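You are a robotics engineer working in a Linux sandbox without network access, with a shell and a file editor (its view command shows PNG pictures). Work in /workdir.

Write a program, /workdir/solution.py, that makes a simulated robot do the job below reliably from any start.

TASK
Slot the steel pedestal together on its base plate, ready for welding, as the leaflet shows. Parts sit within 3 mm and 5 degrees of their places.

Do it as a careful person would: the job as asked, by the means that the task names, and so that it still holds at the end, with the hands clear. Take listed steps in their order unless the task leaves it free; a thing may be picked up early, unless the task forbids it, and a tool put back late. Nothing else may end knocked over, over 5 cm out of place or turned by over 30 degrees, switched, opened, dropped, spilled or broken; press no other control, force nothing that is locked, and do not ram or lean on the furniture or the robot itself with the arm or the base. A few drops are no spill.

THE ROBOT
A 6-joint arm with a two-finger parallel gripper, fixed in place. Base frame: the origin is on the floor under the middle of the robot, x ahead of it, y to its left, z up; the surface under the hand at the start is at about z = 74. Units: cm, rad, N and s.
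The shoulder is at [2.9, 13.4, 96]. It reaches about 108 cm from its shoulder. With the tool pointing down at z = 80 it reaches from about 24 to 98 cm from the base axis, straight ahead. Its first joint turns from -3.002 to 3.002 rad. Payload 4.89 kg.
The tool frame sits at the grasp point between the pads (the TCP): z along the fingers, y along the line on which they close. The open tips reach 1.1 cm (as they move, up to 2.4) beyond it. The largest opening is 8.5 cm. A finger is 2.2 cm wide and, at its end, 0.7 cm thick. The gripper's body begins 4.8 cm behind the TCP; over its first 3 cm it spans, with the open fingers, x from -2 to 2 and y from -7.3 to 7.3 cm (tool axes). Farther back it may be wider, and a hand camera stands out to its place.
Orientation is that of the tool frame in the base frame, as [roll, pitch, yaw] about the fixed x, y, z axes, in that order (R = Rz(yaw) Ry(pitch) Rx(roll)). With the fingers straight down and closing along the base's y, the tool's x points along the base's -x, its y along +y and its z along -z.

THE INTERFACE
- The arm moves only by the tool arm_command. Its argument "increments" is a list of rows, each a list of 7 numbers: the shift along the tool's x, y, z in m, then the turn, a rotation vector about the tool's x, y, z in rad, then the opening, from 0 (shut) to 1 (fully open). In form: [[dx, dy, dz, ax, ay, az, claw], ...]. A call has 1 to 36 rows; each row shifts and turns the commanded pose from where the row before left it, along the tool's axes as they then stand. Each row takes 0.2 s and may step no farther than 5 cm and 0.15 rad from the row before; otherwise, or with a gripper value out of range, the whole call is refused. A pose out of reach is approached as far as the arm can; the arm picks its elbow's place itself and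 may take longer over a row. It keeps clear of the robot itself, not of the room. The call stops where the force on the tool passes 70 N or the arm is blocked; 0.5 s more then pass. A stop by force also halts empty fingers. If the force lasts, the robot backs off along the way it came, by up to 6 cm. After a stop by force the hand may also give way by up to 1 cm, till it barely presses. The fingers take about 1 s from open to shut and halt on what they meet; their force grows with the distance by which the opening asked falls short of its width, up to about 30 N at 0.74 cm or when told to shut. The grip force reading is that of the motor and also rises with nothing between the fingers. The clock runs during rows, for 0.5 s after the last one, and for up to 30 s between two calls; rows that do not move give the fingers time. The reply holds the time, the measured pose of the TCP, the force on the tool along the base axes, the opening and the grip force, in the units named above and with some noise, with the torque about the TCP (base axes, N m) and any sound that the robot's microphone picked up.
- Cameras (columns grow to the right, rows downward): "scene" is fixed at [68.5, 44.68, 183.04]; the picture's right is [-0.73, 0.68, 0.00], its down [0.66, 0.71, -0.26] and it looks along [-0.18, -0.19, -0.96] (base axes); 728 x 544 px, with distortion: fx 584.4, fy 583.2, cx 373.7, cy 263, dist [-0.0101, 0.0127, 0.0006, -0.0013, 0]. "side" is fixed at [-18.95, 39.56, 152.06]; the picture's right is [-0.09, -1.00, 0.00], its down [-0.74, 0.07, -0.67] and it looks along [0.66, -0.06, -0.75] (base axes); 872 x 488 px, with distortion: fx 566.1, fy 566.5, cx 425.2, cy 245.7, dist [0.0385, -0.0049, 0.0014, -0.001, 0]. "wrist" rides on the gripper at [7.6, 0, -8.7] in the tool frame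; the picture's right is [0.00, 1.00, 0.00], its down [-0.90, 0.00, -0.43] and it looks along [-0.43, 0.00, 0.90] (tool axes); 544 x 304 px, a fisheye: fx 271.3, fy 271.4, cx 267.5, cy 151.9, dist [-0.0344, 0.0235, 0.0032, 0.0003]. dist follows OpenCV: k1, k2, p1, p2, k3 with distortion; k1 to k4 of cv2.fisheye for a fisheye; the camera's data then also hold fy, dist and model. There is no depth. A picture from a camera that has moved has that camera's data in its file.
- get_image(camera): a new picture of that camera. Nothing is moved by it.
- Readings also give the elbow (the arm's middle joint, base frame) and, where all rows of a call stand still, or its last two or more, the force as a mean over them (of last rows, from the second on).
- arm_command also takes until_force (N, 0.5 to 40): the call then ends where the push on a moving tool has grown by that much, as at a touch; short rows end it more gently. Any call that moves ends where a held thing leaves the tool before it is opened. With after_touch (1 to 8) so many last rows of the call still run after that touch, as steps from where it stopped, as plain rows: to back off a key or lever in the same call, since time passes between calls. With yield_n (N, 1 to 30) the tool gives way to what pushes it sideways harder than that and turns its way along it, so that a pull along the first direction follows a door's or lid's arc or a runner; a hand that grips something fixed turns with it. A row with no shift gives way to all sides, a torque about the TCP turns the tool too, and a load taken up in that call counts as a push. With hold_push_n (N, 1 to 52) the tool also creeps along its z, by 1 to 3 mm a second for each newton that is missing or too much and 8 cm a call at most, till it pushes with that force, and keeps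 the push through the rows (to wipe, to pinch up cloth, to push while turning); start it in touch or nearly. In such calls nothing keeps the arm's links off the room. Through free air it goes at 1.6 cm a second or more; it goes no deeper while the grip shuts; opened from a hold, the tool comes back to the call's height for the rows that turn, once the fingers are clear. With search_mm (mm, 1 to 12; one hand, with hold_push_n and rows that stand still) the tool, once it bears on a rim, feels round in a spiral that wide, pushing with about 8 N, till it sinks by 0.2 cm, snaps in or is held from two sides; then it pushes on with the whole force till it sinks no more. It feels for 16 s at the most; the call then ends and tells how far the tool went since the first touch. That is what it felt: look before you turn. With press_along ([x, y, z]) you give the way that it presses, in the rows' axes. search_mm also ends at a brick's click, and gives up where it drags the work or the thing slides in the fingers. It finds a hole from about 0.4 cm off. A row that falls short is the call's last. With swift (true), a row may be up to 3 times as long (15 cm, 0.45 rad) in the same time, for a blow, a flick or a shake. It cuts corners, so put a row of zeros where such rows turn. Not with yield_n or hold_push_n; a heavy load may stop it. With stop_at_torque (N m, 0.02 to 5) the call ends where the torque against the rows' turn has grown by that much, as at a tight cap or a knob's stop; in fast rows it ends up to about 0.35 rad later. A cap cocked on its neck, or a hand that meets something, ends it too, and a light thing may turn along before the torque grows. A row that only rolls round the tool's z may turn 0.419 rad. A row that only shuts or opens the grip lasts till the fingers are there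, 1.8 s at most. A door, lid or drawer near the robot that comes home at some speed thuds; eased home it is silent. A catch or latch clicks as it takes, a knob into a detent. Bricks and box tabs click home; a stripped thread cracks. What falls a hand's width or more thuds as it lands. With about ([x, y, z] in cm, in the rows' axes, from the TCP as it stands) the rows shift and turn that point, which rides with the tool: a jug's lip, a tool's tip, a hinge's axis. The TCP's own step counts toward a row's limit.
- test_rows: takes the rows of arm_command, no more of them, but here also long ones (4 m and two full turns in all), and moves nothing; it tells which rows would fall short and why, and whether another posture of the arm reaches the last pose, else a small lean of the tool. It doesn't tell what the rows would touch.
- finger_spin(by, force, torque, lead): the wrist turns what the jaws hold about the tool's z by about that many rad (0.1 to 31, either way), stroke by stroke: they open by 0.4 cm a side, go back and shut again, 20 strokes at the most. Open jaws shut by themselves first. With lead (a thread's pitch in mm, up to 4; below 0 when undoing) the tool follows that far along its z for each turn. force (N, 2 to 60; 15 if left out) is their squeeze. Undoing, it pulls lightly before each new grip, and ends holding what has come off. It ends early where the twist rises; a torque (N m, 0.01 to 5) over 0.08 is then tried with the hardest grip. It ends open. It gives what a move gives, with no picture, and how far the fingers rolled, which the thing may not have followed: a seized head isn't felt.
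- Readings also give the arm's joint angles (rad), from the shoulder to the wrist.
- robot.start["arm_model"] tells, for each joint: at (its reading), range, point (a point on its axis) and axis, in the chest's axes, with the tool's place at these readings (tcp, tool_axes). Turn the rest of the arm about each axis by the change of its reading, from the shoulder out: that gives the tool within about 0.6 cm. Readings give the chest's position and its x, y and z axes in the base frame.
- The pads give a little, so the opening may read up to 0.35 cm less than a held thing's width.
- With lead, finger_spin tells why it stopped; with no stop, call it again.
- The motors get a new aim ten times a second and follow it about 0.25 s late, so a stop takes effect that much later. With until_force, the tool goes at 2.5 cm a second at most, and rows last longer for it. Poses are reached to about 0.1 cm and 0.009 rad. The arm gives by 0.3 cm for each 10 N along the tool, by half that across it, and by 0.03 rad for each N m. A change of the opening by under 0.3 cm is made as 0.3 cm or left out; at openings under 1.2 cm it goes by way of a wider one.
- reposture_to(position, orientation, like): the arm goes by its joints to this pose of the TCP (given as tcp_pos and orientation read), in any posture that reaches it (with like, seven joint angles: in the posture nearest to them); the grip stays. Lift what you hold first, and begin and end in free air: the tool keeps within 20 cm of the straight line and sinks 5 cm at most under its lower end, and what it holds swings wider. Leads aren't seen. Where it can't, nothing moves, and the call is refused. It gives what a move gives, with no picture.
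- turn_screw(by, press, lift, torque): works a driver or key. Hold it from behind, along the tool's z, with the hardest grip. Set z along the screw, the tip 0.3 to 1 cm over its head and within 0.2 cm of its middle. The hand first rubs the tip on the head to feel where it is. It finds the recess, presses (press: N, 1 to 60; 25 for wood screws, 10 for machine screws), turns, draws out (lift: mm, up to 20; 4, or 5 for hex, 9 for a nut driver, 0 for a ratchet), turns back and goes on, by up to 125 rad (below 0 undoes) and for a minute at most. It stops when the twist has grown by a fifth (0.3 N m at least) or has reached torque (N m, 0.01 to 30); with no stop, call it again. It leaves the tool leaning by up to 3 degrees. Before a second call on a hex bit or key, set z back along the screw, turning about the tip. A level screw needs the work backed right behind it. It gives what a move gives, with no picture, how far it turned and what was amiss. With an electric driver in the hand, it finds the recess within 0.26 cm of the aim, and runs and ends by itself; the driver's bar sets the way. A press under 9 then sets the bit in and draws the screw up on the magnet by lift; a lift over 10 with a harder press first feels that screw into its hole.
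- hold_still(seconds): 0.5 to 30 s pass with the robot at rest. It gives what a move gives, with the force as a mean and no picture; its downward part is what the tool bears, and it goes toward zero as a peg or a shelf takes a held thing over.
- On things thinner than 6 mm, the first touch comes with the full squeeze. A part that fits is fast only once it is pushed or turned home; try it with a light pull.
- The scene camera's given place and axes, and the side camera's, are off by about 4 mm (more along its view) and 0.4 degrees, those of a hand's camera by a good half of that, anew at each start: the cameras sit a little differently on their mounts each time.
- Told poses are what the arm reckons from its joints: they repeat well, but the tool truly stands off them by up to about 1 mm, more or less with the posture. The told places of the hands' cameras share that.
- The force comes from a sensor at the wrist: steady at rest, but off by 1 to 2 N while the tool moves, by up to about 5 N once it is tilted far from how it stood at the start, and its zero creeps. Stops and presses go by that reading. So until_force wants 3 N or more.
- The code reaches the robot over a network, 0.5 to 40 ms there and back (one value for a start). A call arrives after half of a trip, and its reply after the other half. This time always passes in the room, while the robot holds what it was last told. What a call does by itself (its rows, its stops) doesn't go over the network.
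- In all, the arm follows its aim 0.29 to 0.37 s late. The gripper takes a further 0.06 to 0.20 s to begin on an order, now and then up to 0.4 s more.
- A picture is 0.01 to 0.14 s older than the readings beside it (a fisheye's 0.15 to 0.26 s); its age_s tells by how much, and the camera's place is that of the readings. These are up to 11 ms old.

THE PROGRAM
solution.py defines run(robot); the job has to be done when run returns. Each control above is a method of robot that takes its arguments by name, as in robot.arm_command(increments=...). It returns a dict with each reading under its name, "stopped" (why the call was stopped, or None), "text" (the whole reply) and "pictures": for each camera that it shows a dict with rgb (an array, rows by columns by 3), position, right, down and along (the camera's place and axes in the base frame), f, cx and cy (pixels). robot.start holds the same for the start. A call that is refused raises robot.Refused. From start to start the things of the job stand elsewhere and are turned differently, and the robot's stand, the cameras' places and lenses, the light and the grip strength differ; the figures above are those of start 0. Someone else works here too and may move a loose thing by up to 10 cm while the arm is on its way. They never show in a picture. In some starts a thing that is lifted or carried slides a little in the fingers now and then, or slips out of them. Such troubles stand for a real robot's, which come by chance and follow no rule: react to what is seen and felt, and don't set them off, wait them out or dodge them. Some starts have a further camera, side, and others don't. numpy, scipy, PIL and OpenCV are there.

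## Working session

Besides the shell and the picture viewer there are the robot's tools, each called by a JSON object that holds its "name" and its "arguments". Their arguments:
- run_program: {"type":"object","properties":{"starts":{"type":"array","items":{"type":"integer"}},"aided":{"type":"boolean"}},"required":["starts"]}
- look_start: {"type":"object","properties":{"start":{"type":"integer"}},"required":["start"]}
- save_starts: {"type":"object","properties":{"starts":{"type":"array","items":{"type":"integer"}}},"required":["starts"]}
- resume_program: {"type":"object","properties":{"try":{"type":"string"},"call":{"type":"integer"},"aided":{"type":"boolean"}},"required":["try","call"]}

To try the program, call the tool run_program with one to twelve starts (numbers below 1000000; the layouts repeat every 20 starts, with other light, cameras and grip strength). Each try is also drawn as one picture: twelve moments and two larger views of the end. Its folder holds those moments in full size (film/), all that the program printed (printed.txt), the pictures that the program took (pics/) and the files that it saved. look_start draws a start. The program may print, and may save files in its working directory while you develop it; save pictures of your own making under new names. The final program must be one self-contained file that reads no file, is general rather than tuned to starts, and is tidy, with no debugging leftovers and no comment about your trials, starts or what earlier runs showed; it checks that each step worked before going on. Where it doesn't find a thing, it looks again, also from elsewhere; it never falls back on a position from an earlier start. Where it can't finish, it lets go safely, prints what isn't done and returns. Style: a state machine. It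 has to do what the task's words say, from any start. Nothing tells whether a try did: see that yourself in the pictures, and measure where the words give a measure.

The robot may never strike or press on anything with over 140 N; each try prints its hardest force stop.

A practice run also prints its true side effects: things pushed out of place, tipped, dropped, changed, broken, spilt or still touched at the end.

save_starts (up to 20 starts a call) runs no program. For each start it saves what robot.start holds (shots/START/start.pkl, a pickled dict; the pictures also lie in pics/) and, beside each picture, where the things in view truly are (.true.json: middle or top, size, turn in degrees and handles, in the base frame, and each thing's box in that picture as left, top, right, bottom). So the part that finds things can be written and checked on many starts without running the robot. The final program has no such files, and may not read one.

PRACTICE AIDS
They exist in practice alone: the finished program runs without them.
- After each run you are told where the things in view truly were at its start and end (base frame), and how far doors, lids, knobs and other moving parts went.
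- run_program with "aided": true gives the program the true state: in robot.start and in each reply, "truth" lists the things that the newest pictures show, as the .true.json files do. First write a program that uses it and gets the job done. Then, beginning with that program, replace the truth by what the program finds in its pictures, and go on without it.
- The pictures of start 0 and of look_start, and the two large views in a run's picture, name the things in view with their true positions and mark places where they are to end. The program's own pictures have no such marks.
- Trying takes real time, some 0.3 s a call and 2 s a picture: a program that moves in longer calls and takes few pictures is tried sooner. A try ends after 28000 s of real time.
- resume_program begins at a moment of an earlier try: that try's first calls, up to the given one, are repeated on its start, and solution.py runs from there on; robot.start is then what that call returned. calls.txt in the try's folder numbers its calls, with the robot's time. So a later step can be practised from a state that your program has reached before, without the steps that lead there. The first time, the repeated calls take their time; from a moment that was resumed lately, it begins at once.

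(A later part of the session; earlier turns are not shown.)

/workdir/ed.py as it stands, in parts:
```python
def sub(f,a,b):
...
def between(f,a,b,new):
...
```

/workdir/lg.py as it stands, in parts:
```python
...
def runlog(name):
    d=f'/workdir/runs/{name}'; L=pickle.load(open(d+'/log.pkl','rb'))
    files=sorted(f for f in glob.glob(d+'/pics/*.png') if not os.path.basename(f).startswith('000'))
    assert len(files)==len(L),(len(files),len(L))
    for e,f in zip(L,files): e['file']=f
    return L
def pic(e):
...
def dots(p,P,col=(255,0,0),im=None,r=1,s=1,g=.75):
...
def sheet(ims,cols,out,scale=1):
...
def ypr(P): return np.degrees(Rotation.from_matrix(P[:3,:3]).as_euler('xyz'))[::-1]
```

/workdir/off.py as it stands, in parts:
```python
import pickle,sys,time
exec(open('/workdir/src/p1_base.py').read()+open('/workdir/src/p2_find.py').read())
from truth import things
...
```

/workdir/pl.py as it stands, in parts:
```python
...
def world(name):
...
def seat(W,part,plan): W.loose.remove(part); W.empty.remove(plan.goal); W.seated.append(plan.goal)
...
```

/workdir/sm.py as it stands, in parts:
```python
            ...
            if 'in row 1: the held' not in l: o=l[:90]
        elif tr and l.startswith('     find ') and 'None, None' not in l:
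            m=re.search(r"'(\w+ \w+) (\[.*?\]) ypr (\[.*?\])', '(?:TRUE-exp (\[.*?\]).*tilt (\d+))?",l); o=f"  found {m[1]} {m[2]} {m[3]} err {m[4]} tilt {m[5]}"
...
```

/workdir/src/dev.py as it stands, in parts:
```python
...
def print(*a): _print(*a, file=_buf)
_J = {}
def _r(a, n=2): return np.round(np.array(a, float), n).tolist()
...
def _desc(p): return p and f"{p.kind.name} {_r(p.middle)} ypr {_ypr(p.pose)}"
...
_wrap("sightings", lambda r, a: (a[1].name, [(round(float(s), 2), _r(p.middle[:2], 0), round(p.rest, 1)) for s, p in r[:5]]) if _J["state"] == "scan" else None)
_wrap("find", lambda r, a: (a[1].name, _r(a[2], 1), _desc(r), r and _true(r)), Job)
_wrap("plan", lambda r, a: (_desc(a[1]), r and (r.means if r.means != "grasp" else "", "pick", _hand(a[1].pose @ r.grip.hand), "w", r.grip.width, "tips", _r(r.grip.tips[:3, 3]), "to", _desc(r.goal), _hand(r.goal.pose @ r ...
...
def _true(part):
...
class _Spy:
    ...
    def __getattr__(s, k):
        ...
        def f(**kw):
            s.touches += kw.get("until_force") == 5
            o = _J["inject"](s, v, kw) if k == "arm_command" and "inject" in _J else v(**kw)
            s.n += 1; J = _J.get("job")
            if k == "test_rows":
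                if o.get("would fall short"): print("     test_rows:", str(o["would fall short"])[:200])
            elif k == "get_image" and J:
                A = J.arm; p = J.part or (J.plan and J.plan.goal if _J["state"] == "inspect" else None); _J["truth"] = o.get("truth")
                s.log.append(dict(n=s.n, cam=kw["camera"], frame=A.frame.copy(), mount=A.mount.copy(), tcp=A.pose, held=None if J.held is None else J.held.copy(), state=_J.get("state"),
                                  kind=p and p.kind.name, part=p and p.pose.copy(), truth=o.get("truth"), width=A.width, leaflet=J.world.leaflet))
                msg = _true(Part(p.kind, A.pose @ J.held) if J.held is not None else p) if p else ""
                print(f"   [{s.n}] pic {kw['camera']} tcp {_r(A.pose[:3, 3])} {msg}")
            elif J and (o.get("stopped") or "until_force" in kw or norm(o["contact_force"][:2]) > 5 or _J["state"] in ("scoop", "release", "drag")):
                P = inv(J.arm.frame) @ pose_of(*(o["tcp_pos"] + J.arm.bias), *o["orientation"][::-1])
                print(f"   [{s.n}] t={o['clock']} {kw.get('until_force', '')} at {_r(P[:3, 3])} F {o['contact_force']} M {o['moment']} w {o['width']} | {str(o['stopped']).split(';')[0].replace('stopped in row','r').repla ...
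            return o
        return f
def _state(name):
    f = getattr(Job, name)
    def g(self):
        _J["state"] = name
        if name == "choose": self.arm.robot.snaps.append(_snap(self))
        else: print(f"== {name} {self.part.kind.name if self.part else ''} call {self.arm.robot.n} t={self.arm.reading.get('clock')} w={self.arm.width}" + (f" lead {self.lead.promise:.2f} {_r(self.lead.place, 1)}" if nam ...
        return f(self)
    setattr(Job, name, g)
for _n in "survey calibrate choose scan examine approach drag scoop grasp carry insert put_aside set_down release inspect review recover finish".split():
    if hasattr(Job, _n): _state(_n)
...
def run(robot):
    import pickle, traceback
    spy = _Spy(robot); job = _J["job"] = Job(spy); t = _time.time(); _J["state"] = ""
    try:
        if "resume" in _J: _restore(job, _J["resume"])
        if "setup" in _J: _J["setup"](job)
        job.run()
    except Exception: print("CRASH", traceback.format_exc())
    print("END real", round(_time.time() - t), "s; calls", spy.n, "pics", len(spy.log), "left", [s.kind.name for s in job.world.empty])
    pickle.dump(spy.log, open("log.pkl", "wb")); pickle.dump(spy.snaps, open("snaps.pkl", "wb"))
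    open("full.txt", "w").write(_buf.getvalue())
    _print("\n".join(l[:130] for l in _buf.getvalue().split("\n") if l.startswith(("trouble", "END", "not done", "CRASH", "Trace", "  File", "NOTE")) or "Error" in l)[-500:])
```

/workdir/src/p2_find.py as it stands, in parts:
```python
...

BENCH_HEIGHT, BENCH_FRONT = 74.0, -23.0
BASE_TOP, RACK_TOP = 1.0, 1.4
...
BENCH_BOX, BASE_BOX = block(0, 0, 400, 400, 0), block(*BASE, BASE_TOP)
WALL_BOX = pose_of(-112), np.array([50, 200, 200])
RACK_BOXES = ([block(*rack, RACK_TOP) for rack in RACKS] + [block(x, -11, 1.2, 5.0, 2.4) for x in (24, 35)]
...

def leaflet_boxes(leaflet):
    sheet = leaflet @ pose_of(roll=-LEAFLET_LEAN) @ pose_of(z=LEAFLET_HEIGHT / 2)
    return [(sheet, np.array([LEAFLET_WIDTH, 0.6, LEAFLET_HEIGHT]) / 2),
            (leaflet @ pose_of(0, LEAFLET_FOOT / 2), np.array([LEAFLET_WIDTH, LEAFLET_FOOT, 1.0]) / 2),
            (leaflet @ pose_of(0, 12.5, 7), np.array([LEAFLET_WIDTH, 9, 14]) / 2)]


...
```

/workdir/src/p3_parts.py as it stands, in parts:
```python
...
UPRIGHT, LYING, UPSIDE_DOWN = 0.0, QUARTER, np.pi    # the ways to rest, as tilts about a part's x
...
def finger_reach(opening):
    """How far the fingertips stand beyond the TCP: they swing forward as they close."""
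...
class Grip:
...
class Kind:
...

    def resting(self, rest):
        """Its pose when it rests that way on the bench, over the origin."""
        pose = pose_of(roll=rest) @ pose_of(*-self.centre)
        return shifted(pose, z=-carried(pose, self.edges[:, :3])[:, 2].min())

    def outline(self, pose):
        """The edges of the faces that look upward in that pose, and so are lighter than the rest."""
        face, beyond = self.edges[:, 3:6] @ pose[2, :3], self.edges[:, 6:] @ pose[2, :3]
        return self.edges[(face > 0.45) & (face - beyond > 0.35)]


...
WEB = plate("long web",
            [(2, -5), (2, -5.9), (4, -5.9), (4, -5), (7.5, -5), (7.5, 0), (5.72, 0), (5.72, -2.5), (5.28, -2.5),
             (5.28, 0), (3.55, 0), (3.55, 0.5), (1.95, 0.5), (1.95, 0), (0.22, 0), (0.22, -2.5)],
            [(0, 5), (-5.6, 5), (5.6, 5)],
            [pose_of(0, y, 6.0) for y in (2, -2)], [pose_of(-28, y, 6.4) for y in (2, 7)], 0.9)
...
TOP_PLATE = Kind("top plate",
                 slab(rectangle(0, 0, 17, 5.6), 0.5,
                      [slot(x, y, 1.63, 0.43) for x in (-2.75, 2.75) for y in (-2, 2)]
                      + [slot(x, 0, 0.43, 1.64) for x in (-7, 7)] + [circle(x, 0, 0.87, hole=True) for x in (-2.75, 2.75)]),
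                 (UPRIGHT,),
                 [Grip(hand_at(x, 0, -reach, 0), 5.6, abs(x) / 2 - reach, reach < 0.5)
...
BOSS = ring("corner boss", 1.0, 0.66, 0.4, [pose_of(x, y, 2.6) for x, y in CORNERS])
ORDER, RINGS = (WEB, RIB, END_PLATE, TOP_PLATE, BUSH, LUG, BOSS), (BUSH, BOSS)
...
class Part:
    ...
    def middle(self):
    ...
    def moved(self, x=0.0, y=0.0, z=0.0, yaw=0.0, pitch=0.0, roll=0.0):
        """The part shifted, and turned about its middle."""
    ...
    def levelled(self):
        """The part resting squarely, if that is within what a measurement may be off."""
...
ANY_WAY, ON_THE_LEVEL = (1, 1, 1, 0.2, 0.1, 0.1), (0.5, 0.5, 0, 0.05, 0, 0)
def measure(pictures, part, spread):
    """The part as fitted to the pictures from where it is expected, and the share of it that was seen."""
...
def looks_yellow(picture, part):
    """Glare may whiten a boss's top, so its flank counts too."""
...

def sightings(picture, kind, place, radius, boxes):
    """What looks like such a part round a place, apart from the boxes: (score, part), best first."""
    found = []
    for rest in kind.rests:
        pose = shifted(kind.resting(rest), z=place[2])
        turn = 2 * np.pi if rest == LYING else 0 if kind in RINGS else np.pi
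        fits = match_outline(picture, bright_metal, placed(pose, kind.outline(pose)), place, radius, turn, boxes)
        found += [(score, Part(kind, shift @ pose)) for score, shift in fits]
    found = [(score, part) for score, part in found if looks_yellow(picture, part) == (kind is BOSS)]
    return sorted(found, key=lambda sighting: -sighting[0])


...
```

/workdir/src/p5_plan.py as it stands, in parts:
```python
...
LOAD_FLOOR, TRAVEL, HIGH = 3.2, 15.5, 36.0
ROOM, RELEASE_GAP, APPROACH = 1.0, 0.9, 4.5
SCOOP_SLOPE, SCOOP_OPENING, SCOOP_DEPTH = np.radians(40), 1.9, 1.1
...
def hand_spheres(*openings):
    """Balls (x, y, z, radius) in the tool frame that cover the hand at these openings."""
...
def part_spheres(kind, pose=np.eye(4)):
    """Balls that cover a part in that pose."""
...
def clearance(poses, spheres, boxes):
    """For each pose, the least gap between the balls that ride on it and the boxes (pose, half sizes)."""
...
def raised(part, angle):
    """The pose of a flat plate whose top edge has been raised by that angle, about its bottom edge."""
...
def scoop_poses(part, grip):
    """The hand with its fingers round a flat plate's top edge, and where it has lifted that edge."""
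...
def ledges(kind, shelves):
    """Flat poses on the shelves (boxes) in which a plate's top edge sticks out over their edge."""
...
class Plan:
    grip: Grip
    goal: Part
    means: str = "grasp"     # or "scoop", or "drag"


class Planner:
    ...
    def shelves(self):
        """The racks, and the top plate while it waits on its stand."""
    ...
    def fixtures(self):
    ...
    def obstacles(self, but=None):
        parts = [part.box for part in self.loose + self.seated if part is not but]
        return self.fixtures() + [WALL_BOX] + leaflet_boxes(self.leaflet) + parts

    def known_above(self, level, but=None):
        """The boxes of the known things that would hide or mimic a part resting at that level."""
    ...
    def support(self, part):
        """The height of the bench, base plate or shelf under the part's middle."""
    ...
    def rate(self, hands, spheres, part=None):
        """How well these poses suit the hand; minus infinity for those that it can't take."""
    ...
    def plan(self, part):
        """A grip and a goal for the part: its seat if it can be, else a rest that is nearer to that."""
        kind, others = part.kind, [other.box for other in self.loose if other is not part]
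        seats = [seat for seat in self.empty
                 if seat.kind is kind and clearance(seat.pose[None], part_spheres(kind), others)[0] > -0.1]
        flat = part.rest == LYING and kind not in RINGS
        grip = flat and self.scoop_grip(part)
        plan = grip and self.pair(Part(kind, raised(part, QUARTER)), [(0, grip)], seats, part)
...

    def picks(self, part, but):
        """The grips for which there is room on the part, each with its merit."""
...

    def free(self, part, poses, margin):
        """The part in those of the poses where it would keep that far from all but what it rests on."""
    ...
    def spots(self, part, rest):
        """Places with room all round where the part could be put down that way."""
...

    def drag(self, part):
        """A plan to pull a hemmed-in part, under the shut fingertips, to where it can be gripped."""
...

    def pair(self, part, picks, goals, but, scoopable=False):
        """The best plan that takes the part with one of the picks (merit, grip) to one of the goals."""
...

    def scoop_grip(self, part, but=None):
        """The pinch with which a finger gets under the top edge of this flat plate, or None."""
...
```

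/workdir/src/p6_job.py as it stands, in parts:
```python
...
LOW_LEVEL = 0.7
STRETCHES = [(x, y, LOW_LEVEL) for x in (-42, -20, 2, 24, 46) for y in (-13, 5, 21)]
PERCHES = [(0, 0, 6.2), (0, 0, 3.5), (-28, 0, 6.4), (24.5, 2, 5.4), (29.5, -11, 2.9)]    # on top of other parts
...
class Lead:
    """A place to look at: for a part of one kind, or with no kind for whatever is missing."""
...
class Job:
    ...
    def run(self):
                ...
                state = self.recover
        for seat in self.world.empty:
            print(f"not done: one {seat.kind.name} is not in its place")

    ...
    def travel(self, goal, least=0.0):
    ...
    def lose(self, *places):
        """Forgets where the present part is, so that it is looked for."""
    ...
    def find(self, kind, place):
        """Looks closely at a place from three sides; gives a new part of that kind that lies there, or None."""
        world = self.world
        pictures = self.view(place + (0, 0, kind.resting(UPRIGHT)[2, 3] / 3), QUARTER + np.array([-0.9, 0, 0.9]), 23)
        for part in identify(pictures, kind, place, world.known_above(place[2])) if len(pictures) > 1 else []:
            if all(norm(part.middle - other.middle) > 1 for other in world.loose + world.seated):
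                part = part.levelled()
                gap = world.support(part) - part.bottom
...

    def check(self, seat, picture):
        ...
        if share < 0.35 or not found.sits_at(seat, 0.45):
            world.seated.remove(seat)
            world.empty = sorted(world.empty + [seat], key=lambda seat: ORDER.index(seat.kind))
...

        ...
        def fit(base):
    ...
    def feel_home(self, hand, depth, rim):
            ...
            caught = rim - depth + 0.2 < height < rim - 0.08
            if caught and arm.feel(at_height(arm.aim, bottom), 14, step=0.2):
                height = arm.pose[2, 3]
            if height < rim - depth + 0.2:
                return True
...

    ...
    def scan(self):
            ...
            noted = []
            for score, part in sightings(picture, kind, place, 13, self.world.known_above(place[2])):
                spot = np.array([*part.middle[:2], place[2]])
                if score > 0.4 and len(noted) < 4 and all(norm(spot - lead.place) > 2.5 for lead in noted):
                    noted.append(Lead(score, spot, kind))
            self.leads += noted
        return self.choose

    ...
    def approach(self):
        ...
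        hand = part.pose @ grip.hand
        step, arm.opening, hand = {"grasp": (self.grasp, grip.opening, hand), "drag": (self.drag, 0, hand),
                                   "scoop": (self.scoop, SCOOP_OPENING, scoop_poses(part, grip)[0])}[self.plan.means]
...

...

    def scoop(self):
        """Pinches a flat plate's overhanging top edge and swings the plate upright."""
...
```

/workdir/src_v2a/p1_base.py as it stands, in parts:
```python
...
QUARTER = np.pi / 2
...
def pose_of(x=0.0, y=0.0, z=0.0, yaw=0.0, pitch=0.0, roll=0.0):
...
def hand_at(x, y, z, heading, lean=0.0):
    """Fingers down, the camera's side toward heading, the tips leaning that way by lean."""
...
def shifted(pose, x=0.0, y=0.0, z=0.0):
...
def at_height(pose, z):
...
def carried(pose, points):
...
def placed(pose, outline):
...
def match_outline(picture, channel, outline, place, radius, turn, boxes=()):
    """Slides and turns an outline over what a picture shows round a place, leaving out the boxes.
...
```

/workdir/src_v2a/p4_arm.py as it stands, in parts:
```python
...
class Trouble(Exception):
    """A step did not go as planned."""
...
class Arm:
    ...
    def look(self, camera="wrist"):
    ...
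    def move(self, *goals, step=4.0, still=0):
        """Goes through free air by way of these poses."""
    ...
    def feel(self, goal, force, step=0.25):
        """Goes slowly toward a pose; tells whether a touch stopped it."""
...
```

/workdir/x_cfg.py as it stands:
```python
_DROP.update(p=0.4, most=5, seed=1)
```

```bash
cd /workdir && cat > q8.py <<'E'
exec(open('lg.py').read())
L={e['n']:e for e in runlog('017_start0')}
P=[pic(L[n]) for n in (248,250,252)]
place=np.array([29.5,-10.2,2.9])
seen=sorted((s for p in P for s in sightings(p,WEB,place,4.5,[])),key=lambda s:-s[0])
for sc,part in seen[:4]:
    f,sh=measure(P,part,ANY_WAY); print(round(sc,2),part.middle,ypr(part.pose),'->',f.middle,ypr(f.pose),sh)
f,sh=measure(P,seen[0][1],ANY_WAY)
ims=[dots(p,placed(f.pose,WEB.outline(f.pose))[:,:3],s=1.2,g=1) for p in P]
L=runlog('017_start9'); e=[e for e in L if e['n']>=1343][0]; ims.append(dots(pic(e),np.zeros((0,3)),s=1.2))
e=[e for e in L if e['n']==586][0]; ims.append(dots(pic(e),np.zeros((0,3)),s=1.2))
im=cv2.imread(glob.glob('shots/1/pics/*scene.png')[0])[:,:,::-1]; ims.append(cv2.resize(im,None,fx=.67,fy=.67))
sheet(ims,3,'v/a.png')
E
python3 q8.py
```

```text
0.8 [ 29.5  -10.35   3.1 ] [-156.145    0.      90.   ] -> [ 29.437 -10.291   3.11 ] [-155.809    0.188   89.504] 0.8977777777777778
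0.72 [ 29.5 -10.2   3.1] [-156.145    0.      90.   ] -> [ 29.437 -10.291   3.11 ] [-155.809    0.188   89.504] 0.8977777777777778
0.55 [ 29.5 -10.2   3.1] [-156.145    0.      90.   ] -> [ 29.437 -10.291   3.11 ] [-155.809    0.188   89.504] 0.8977777777777778
0.31 [28.45 -7.95  3.1 ] [23.855  0.    90.   ] -> [28.422 -8.003  3.096] [24.018 -0.07  89.422] 0.32666666666666666
```

View /workdir/v/a.png

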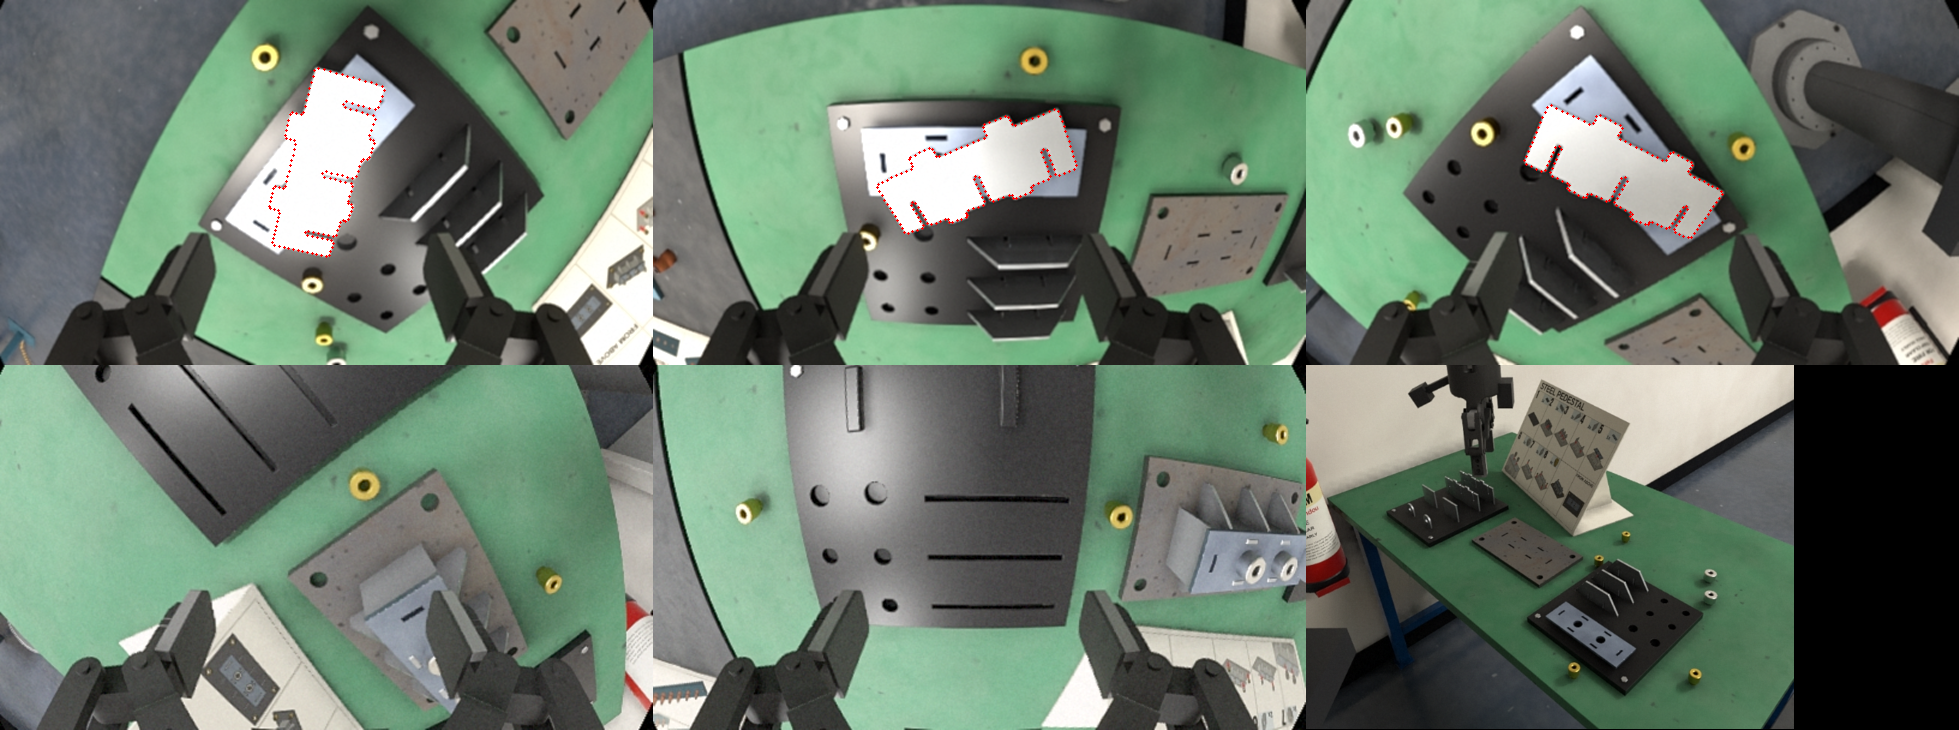

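```bash
cd /workdir && python3 - <<'E'
from ed import *
s=open('lg.py').read().replace("if not os.path.basename(f).startswith('000'))","if not os.path.basename(f).startswith('000')); files.sort(key=lambda f:int(os.path.basename(f).split('_')[0]))"); open('lg.py','w').write(s)
sub('p2_find.py','WALL_BOX = pose_of(-112), np.array([50, 200, 200])','WALL_BOXES = [(pose_of(-112), np.array([50, 200, 200])), (pose_of(-62, -32), np.array([11, 12, 60]))]    # with the extinguisher')
sub('p5_plan.py','self.fixtures() + [WALL_BOX] +','self.fixtures() + WALL_BOXES +')
sub('p2_find.py','BENCH_HEIGHT, BENCH_FRONT = 74.0, -23.0','BENCH_HEIGHT, BENCH = 74.0, (0.0, 12.0, 120.0, 70.0)')
sub('p2_find.py','''def leaflet_boxes(''','''def on_bench(point, margin):
    return (abs(point[:2] - np.array(BENCH[:2])) < np.array(BENCH[2:]) / 2 - margin).all()


def leaflet_boxes(''')
between('p3_parts.py','    def resting(self, rest):','    def outline(','''    def resting(self, rest, slant=0.0, toward=0.0):
        """Its pose when it rests that way on the bench, over the origin; with a slant it leans on something."""
        pose = pose_of(roll=slant) @ pose_of(yaw=toward, roll=rest) @ pose_of(*-self.centre)
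        return shifted(pose, z=-carried(pose, self.edges[:, :3])[:, 2].min())

    def leaning(self):
        """Poses in which it may be propped up on another thing."""
        slants = [*product((-0.45, -0.85), np.arange(4) * QUARTER), (-1.2, 0)]
        return [] if self in RINGS else [self.resting(self.rests[-1], *slant) for slant in slants]

''')
between('p3_parts.py','def sightings(',None,'''def confirm(picture, part):
    """The part as the picture shows it, or None if it is not where it is thought to be."""
    found, share = measure([picture], part, ON_THE_LEVEL)
    shift = carried(inv(part.pose), found.middle) - part.kind.centre
    if part.rest == UPRIGHT and part.kind not in (TOP_PLATE, *RINGS):
        return part if share > 0.35 and abs(shift[1]) < 0.3 else None    # seen from its end, its length tells little
    return found if share > 0.35 and norm(shift) < 0.4 else None


def sightings(picture, kind, poses, place, radius, boxes):
    """What looks like such a part in one of the poses, turned any way, round a place and apart from the boxes.

    Gives pairs of a score and a part, the best first.
    """
    found = []
    for pose in poses:
        turn = 2 * np.pi if abs(pose[2, 2]) < 0.99 else 0 if kind in RINGS else np.pi
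        pose = shifted(pose, z=place[2])
        fits = match_outline(picture, bright_metal, placed(pose, kind.outline(pose)), place, radius, turn, boxes)
        found += [(score, Part(kind, shift @ pose)) for score, shift in fits]
    found = [(score, part) for score, part in found if looks_yellow(picture, part) == (kind is BOSS)]
    return sorted(found, key=lambda sighting: -sighting[0])


def identify(pictures, kind, place, boxes, guesses):
    """Yields the parts of that kind that the pictures agree on round a place, the surest first."""

    def likeliest(poses, some_pictures, count):
        seen = [sighting for picture in some_pictures for sighting in sightings(picture, kind, poses, place, 4.5, boxes)]
        return [part for _, part in sorted(seen, key=lambda sighting: -sighting[0])[:count]]

    def fitting(parts):
        fits = sorted((measure(pictures, part, ANY_WAY) for part in parts), key=lambda fit: -fit[1])
        return [part for part, share in fits
                if part.bottom > -0.45 and share > (0.5 if kind in RINGS and part.rest == LYING else 0.65)]

    yield from fitting(guesses + [part for rest in kind.rests for part in likeliest([kind.resting(rest)], pictures, 4)])
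    yield from fitting(likeliest(kind.leaning(), pictures[1:2], 10))
''')
between('p5_plan.py','    def drag(self','    def pair(','''    def shove(self, part):
        """A plan to push a hemmed-in part along, with the shut fingertips, to where it can be gripped."""
        points, shut = carried(part.pose, part.kind.edges[:, :3]), hand_spheres(0)
        yaw, best = np.arctan2(part.pose[1, 0], part.pose[0, 0]), (-np.inf, None)
        for quarter, skew, distance in product(range(4), (0, -0.4, 0.4), (3, 5, 8, 12)):
            angle = yaw + quarter * QUARTER + skew
            track = pose_of(*part.middle[:2], 0, angle)
            shift, goal = distance * track[:3, 0], part.moved(*distance * track[:3, 0])
            way = np.array([shifted(part.pose, *share * shift + (0, 0, 0.3)) for share in np.linspace(0, 1, 9)])
            room = clearance(way, part_spheres(part.kind), self.obstacles(part))
            if room.min() < min(room[0], 0.2) - 0.05 or not on_bench(goal.middle, 6):
                continue
            local = carried(inv(track), points)
            local = local[abs(local[:, 1]) < 1.1]
            rear = local[local[:, 0] < local[:, 0].min() + 0.4].min(0)
            tips = np.array([track @ hand_at(rear[0] - SHOVE_GAP - 1.1, 0, rear[2], turn * QUARTER, lean)
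                             for turn, lean in product(range(4), (0, -0.25, 0.25))])
            hands = shifted(tips @ pose_of(z=-finger_reach(0)), z=0.3)
            merits = sum(self.rate(shifted(hands, *share * shift), shut, part) for share in (0, 0.5, 1)) / 3
            if merits.max() > -np.inf:
                merit = merits.max() + max((merit for merit, _ in self.picks(goal, part)), default=-np.inf)
                merit -= distance / 20 + abs(skew) + abs(self.support(goal) - self.support(part)) / 2
                if merit > best[0]:
                    best = merit, Plan(Grip(inv(part.pose) @ tips[merits.argmax()], 0), goal, "shove")
        return best[1]

''')
sub('p5_plan.py','or "drag"','or "shove"')
between('p5_plan.py','        flat = part.rest == LYING and kind not in RINGS\n','    def picks(','''        picks, flat = self.picks(part, part), part.rest == LYING and kind not in RINGS
        plan = self.pair(part, picks, seats, part)
        if not plan and flat:
            plan = self.scoop(part, seats) or self.pair(part, picks, self.free(part, ledges(kind, self.shelves()), 1.0), part, True)
        elif not plan and part.rest != UPRIGHT:
            plan = self.pair(part, picks, self.spots(part, part.rest - QUARTER), part)
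        return plan or self.pair(part, picks, self.spots(part, part.rest), part) or self.shove(part)

    def scoop(self, part, seats):
        """A plan to raise a flat plate by its overhanging top edge and take it to one of the seats."""
        grip = part.pose[2, 2] ** 2 < 0.02 and self.scoop_grip(part)
        plan = grip and self.pair(Part(part.kind, raised(part, QUARTER)), [(0, grip)], seats, part)
        return plan and replace(plan, means="scoop")

''')
sub('p5_plan.py','ROOM, RELEASE_GAP, APPROACH = 1.0, 0.9, 4.5','ROOM, RELEASE_GAP, SHOVE_GAP, APPROACH = 1.0, 0.9, 0.3, 4.5')
# job
sub('p6_job.py','for x in (-42, -20, 2, 24, 46)','for x in (-40, -20, 2, 24, 46)')
between('p6_job.py','        for part in identify(pictures, kind, place, world.known_above(place[2]))','                part = part.levelled()','''        seats = [seat for seat in world.empty if seat.kind is kind and norm((seat.middle - place)[:2]) < 5]
        for part in identify(pictures, kind, place, world.known_above(place[2]), seats) if len(pictures) > 1 else []:
            if all(norm(part.middle - other.middle) > (1 if other.kind is kind else 0.4) for other in world.loose + world.seated):
''')
between('p6_job.py','        world = self.world\n        found, share = measure([picture], seat','            world.seated.remove(seat)','''        world = self.world
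        if not confirm(picture, seat):
''')
sub('p6_job.py','''            for score, part in sightings(picture, kind, place, 13, self.world.known_above(place[2])):
                spot = np.array([*part.middle[:2], place[2]])
                if score > 0.4 and len(noted) < 4 and all(norm(spot - lead.place) > 2.5 for lead in noted):
                    noted.append(Lead(score, spot, kind))
            self.leads += noted
''','''            poses = map(kind.resting, kind.rests)
            for score, part in sightings(picture, kind, poses, place, 13, self.world.known_above(place[2])):
                spot = np.array([*part.middle[:2], place[2]])
                if score > 0.4 and on_bench(spot, 1) and all(norm(spot - lead.place) > 2.5 for lead in noted):
                    noted.append(Lead(score, spot, kind))
            self.leads += noted[:4]
''')
between('p6_job.py','        step, arm.opening, hand = {','    def scoop(self)','''        step, arm.opening, hand = {"grasp": (self.grasp, grip.opening, hand), "shove": (self.shove, 0, hand),
                                   "scoop": (self.scoop, SCOOP_OPENING, scoop_poses(part, grip)[0])}[self.plan.means]
        trusted, self.just_found = part is self.just_found, None
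        self.travel(hand @ pose_of(z=-APPROACH), TRAVEL)
        found = confirm(arm.look(), part)
        if not found and not trusted:
            self.lose(part.foot)
            return self.choose
        if found and part.rest == UPRIGHT:
            part.pose = found.pose
        return step

    def shove(self):
        """Sets the fingertips down behind the part and pushes it into the open."""
        arm, part, goal = self.arm, self.part, self.plan.goal
        hand, shift = part.pose @ self.plan.grip.hand, goal.middle - part.middle
        arm.move(hand @ pose_of(z=-1.5), step=1.0)
        if arm.feel(shifted(hand, z=-0.1), 4, step=0.15) and arm.pose[2, 3] > hand[2, 3] + 0.6:
            raise Trouble("the fingers met something")
        arm.move(shifted(arm.pose, z=0.1), still=1)
        arm.feel(shifted(arm.aim, *shift * (1 + 2 * SHOVE_GAP / norm(shift))), 6, step=0.4)
        self.lose(goal.foot, part.foot)
        arm.move(shifted(arm.aim, *-0.5 * shift / norm(shift)) @ pose_of(z=-4), step=1.0)
        return self.choose

''')
sub('p6_job.py','''            if caught and arm.feel(at_height(arm.aim, bottom), 14, step=0.2):
                height = arm.pose[2, 3]
''','''            if caught:
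                arm.feel(at_height(arm.aim, bottom), 14, step=0.2)
                height = arm.pose[2, 3]
''')
sub('dev.py','approach drag scoop','approach shove scoop')
sub('dev.py','"release", "drag")','"release", "shove")')
sub('dev.py','''    except Exception: print("CRASH"''','''    except _Abort: pass
    except Exception: print("CRASH"''')
sub('dev.py','''def _state(name):
    f = getattr(Job, name)
    def g(self):
        _J["state"] = name
''','''class _Abort(Exception): pass
def _state(name):
    f = getattr(Job, name)
    def g(self):
        _J["state"] = name
        _J["looks"] = _J.get("looks", 0) + 1 if name in ("scan", "examine", "choose") else 0
        if _J["looks"] > 2 * _J.get("patience", 1e9) and self.tries["recover"]: print("NOTE search aborted"); raise _Abort
''')
sub('dev.py','''a: (a[1].name, _r(a[2], 1), _desc(r), r and _true(r)), Job)''','''a: (a[1].name, _r(a[2], 1), _desc(r), _true(r or Part(a[1], pose_of(*a[2])))), Job)''')
E
sed -i "s/drag/shove/g" sm.py t7.py; sed -i "s/and 'None, None' not in l/and ', None, ' not in l/" sm.py; time python3 t7.py 280; python3 t6.py | cut -c1-200 | head -40
```

```text
223 s3 wide bush [ 2.5 -4.5  2.2] -80 NO PLAN
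[(('corner boss', True, False), 40), (('cross rib', True, False), 35), (('cross rib', True, True), 5), (('end plate', True, False), 40), (('lifting lug', True, False), 36), (('lifting lug', True, True), 4), (('long web', True, False), 35), (('long web', True, True), 5), (('top plate', True, False), 40), (('wide bush', False, False), 1), (('wide bush', True, False), 39)]
0 long web grasp tips[ 0.   0.  -3.2] w0.4 pick [-28.    2.    5.6] h180 lean0 tw-78 -> [0.  2.  3.3] [0.  2.  5.2] h180 lean0 tw-106 | n15 z19 leaf17.8 ext53.0 | n12 z10 leaf12.5 ext51.3 0.1s
0 long web grasp tips[ 0.   0.  -3.2] w0.4 pick [-28.    7.    5.6] h180 lean0 tw-79 -> [ 0.  -2.   3.3] [ 0.  -2.   5.2] h180 lean0 tw-107 | n14 z16 leaf12.9 ext57.5 | n13 z10 leaf14.3 ext55.9 0.1s
0 cross rib grasp tips[ 0.   0.  -3.2] w0.4 pick [24.5 -3.   4.6] h-0 lean0 tw49 -> [ 5.5 -0.   3.5] [ 5.5 -0.   5.2] h90 lean0 tw-22 | n29 z16 leaf21.5 ext49.0 | n16 z13 leaf20.6 ext47.5 0.1s
0 cross rib grasp tips[ 0.   0.  -3.2] w0.4 pick [24.5  2.   4.6] h-0 lean0 tw52 -> [ 0.  -0.   3.5] [-0.  -0.   5.2] h90 lean0 tw-17 | n17 z16 leaf20.9 ext53.4 | n17 z13 leaf19.3 ext52.4 0.1s
0 cross rib grasp tips[ 0.   0.  -3.2] w0.4 pick [24.5  7.   4.6] h-0 lean0 tw55 -> [-5.5 -0.   3.5] [-5.5 -0.   5.2] h90 lean0 tw-11 | n17 z16 leaf16.7 ext57.8 | n22 z13 leaf5.6 ext60.6 0.1s
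0 end plate grasp tips[ 0.   0.  -3.2] w0.4 pick [-23.   -5.    5.6] h180 lean0 tw-81 -> [-7.8  0.   3. ] [-7.8 -0.   5.2] h90 lean0 tw-8 | n16 z16 leaf18.9 ext45.8 | n16 z13 leaf17.5 ext45.2 0.1s
0 end plate grasp tips[ 0.   0.  -3.2] w0.4 pick [-33.   -5.    5.6] h180 lean0 tw-71 -> [7.8 0.  3. ] [ 7.8 -0.   5.2] h90 lean0 tw-25 | n16 z16 leaf18.3 ext49.4 | n21 z13 leaf21.2 ext47.6 0.1s
0 top plate grasp tips[ 1.7   0.   -1.05] w5.6 pick [ 31.2 -11.    3.8] h-0 lean0 tw38 -> [0.  0.  6.2] [1.7 0.  7.4] h-0 lean0 tw72 | n17 z16 leaf21.8 ext46.5 | n17 z11 leaf18.4 ext44.2 0.1s
0 wide bush grasp tips[ 0.    0.   -1.35] w2.5 pick [  2.8 -10.4   3.5] h70 lean0 tw-4 -> [2.8 0.  6.8] [2.8 0.  9.1] h70 lean0 tw0 | n14 z16 leaf19.4 ext45.8 | n7 z13 leaf19.9 ext45.0 0.1s
0 wide bush grasp tips[ 0.    0.   -1.35] w2.5 pick [49.7  8.1  3.5] h40 lean0 tw0 -> [-2.8  0.   6.8] [-2.8 -0.   9.1] h80 lean0 tw-4 | n20 z16 leaf18.4 ext71.8 | n25 z13 leaf5.9 ext70.3 0.1s
0 lifting lug grasp tips[ 0.    0.   -2.99] w0.4 pick [-24.  -11.5   4.1] h180 lean0 tw-79 -> [-7.   0.   7.9] [-7.  -0.   9.2] h90 lean0 tw-9 | n18 z17 leaf20.4 ext45.5 | n16 z13 leaf17.4 ext44.9 0.1
0 lifting lug grasp tips[ 0.    0.   -2.99] w0.4 pick [-32.  -11.5   4.1] h180 lean0 tw-70 -> [7.  0.  7.9] [ 7.  -0.   9.2] h90 lean0 tw-24 | n16 z17 leaf19.7 ext45.8 | n21 z13 leaf20.7 ext45.4 0.1s
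0 corner boss grasp tips[ 0.    0.   -1.35] w2.0 pick [39.7 -3.5  4. ] h40 lean0 tw-2 -> [10.3  5.2  1.4] [10.3  5.2  3.6] h60 lean0 tw5 | n15 z17 leaf23.2 ext56.8 | n12 z8 leaf14.8 ext54.9 1.5s
0 corner boss grasp tips[ 0.    0.   -1.35] w2.0 pick [46.5  3.5  3.5] h40 lean0 tw-1 -> [-10.3  -5.2   1.4] [-10.3  -5.2   3.6] h60 lean0 tw24 | n18 z16 leaf16.5 ext66.3 | n24 z8 leaf19.1 ext64.7 2.2
0 corner boss grasp tips[ 0.    0.   -1.35] w2.0 pick [32.8 23.9  3.5] h60 lean0 tw-3 -> [-10.3   5.2   1.4] [-10.3   5.2   3.6] h120 lean0 tw-35 | n23 z16 leaf4.5 ext76.2 | n19 z8 leaf4.0 ext74.8 0.1
0 corner boss grasp tips[ 0.    0.   -1.35] w2.0 pick [ 25.8 -18.7   3.5] h40 lean0 tw-6 -> [10.3 -5.2  1.4] [10.3 -5.2  3.6] h120 lean0 tw-60 | n20 z16 leaf12.3 ext51.2 | n13 z8 leaf24.0 ext39.5 0.1s
1 corner boss grasp tips[-0.08  0.21 -1.13] w2.0 pick [14.6 20.1  3.7] h110 lean11 tw-41 -> [-10.3  -5.2   1.4] [-10.4  -5.4   3.8] h70 lean11 tw21 | n14 z16 leaf2.7 ext65.0 | n26 z10 leaf2.3 ext64.6 
4 corner boss grasp tips[ 0.11  0.2  -1.13] w2.0 pick [36.5 22.   3.7] h60 lean11 tw2 -> [10.3 -5.2  1.4] [10.4 -5.4  3.8] h110 lean11 tw-40 | n16 z16 leaf7.9 ext75.9 | n14 z8 leaf11.7 ext75.6 0.1s
9 wide bush grasp tips[ 0.18  0.32 -0.88] w2.5 pick [26.2 22.3  3.8] h60 lean23 tw4 -> [-2.8  0.   6.8] [-2.8 -0.5  9.4] h80 lean23 tw-1 | n14 z15 leaf1.5 ext75.2 | n29 z14 leaf3.7 ext76.1 0.2s
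18 corner boss grasp tips[ 0.06  0.36 -0.88] w2.0 pick [37.7 17.3  3.8] h80 lean23 tw-24 -> [10.3 -5.2  1.4] [10.4 -5.8  3.9] h100 lean23 tw-37 | n16 z15 leaf4.2 ext74.9 | n13 z8 leaf4.3 ext75.7 1.2s
real	2m27.207s
user	4m34.444s
sys	0m0.443s
```

```bash
cd /workdir && echo '_DROP.update(p=0.35, most=7, seed=2); _J["patience"]=40' > x_cfg.py; sed -i 's/print(f"not done: one {seat.kind.name} is not in its place")/print(f"not done: {number} x {name}")/; s/        for seat in self.world.empty:\n            print/XX/' src/p6_job.py && python3 - <<'E'
from ed import *
sub('p6_job.py','''        for seat in self.world.empty:
            print(f"not done: {number} x {name}")''','''        for name, number in Counter(seat.kind.name for seat in self.world.empty).items():
            print(f"not done: {number} x {name} not seen in place")''')
sub('dev.py','''if l.startswith(("trouble", "END", "not done", "CRASH", "Trace", "  File", "NOTE")) or "Error" in l)[-500:])''','''if l.startswith(("END", "CRASH", "Trace", "  File", "NOTE search")) or "Error" in l)[-500:])''')
E
./build.sh dev x_drop.py x_cfg.py
```

```text
1625 solution.py
```

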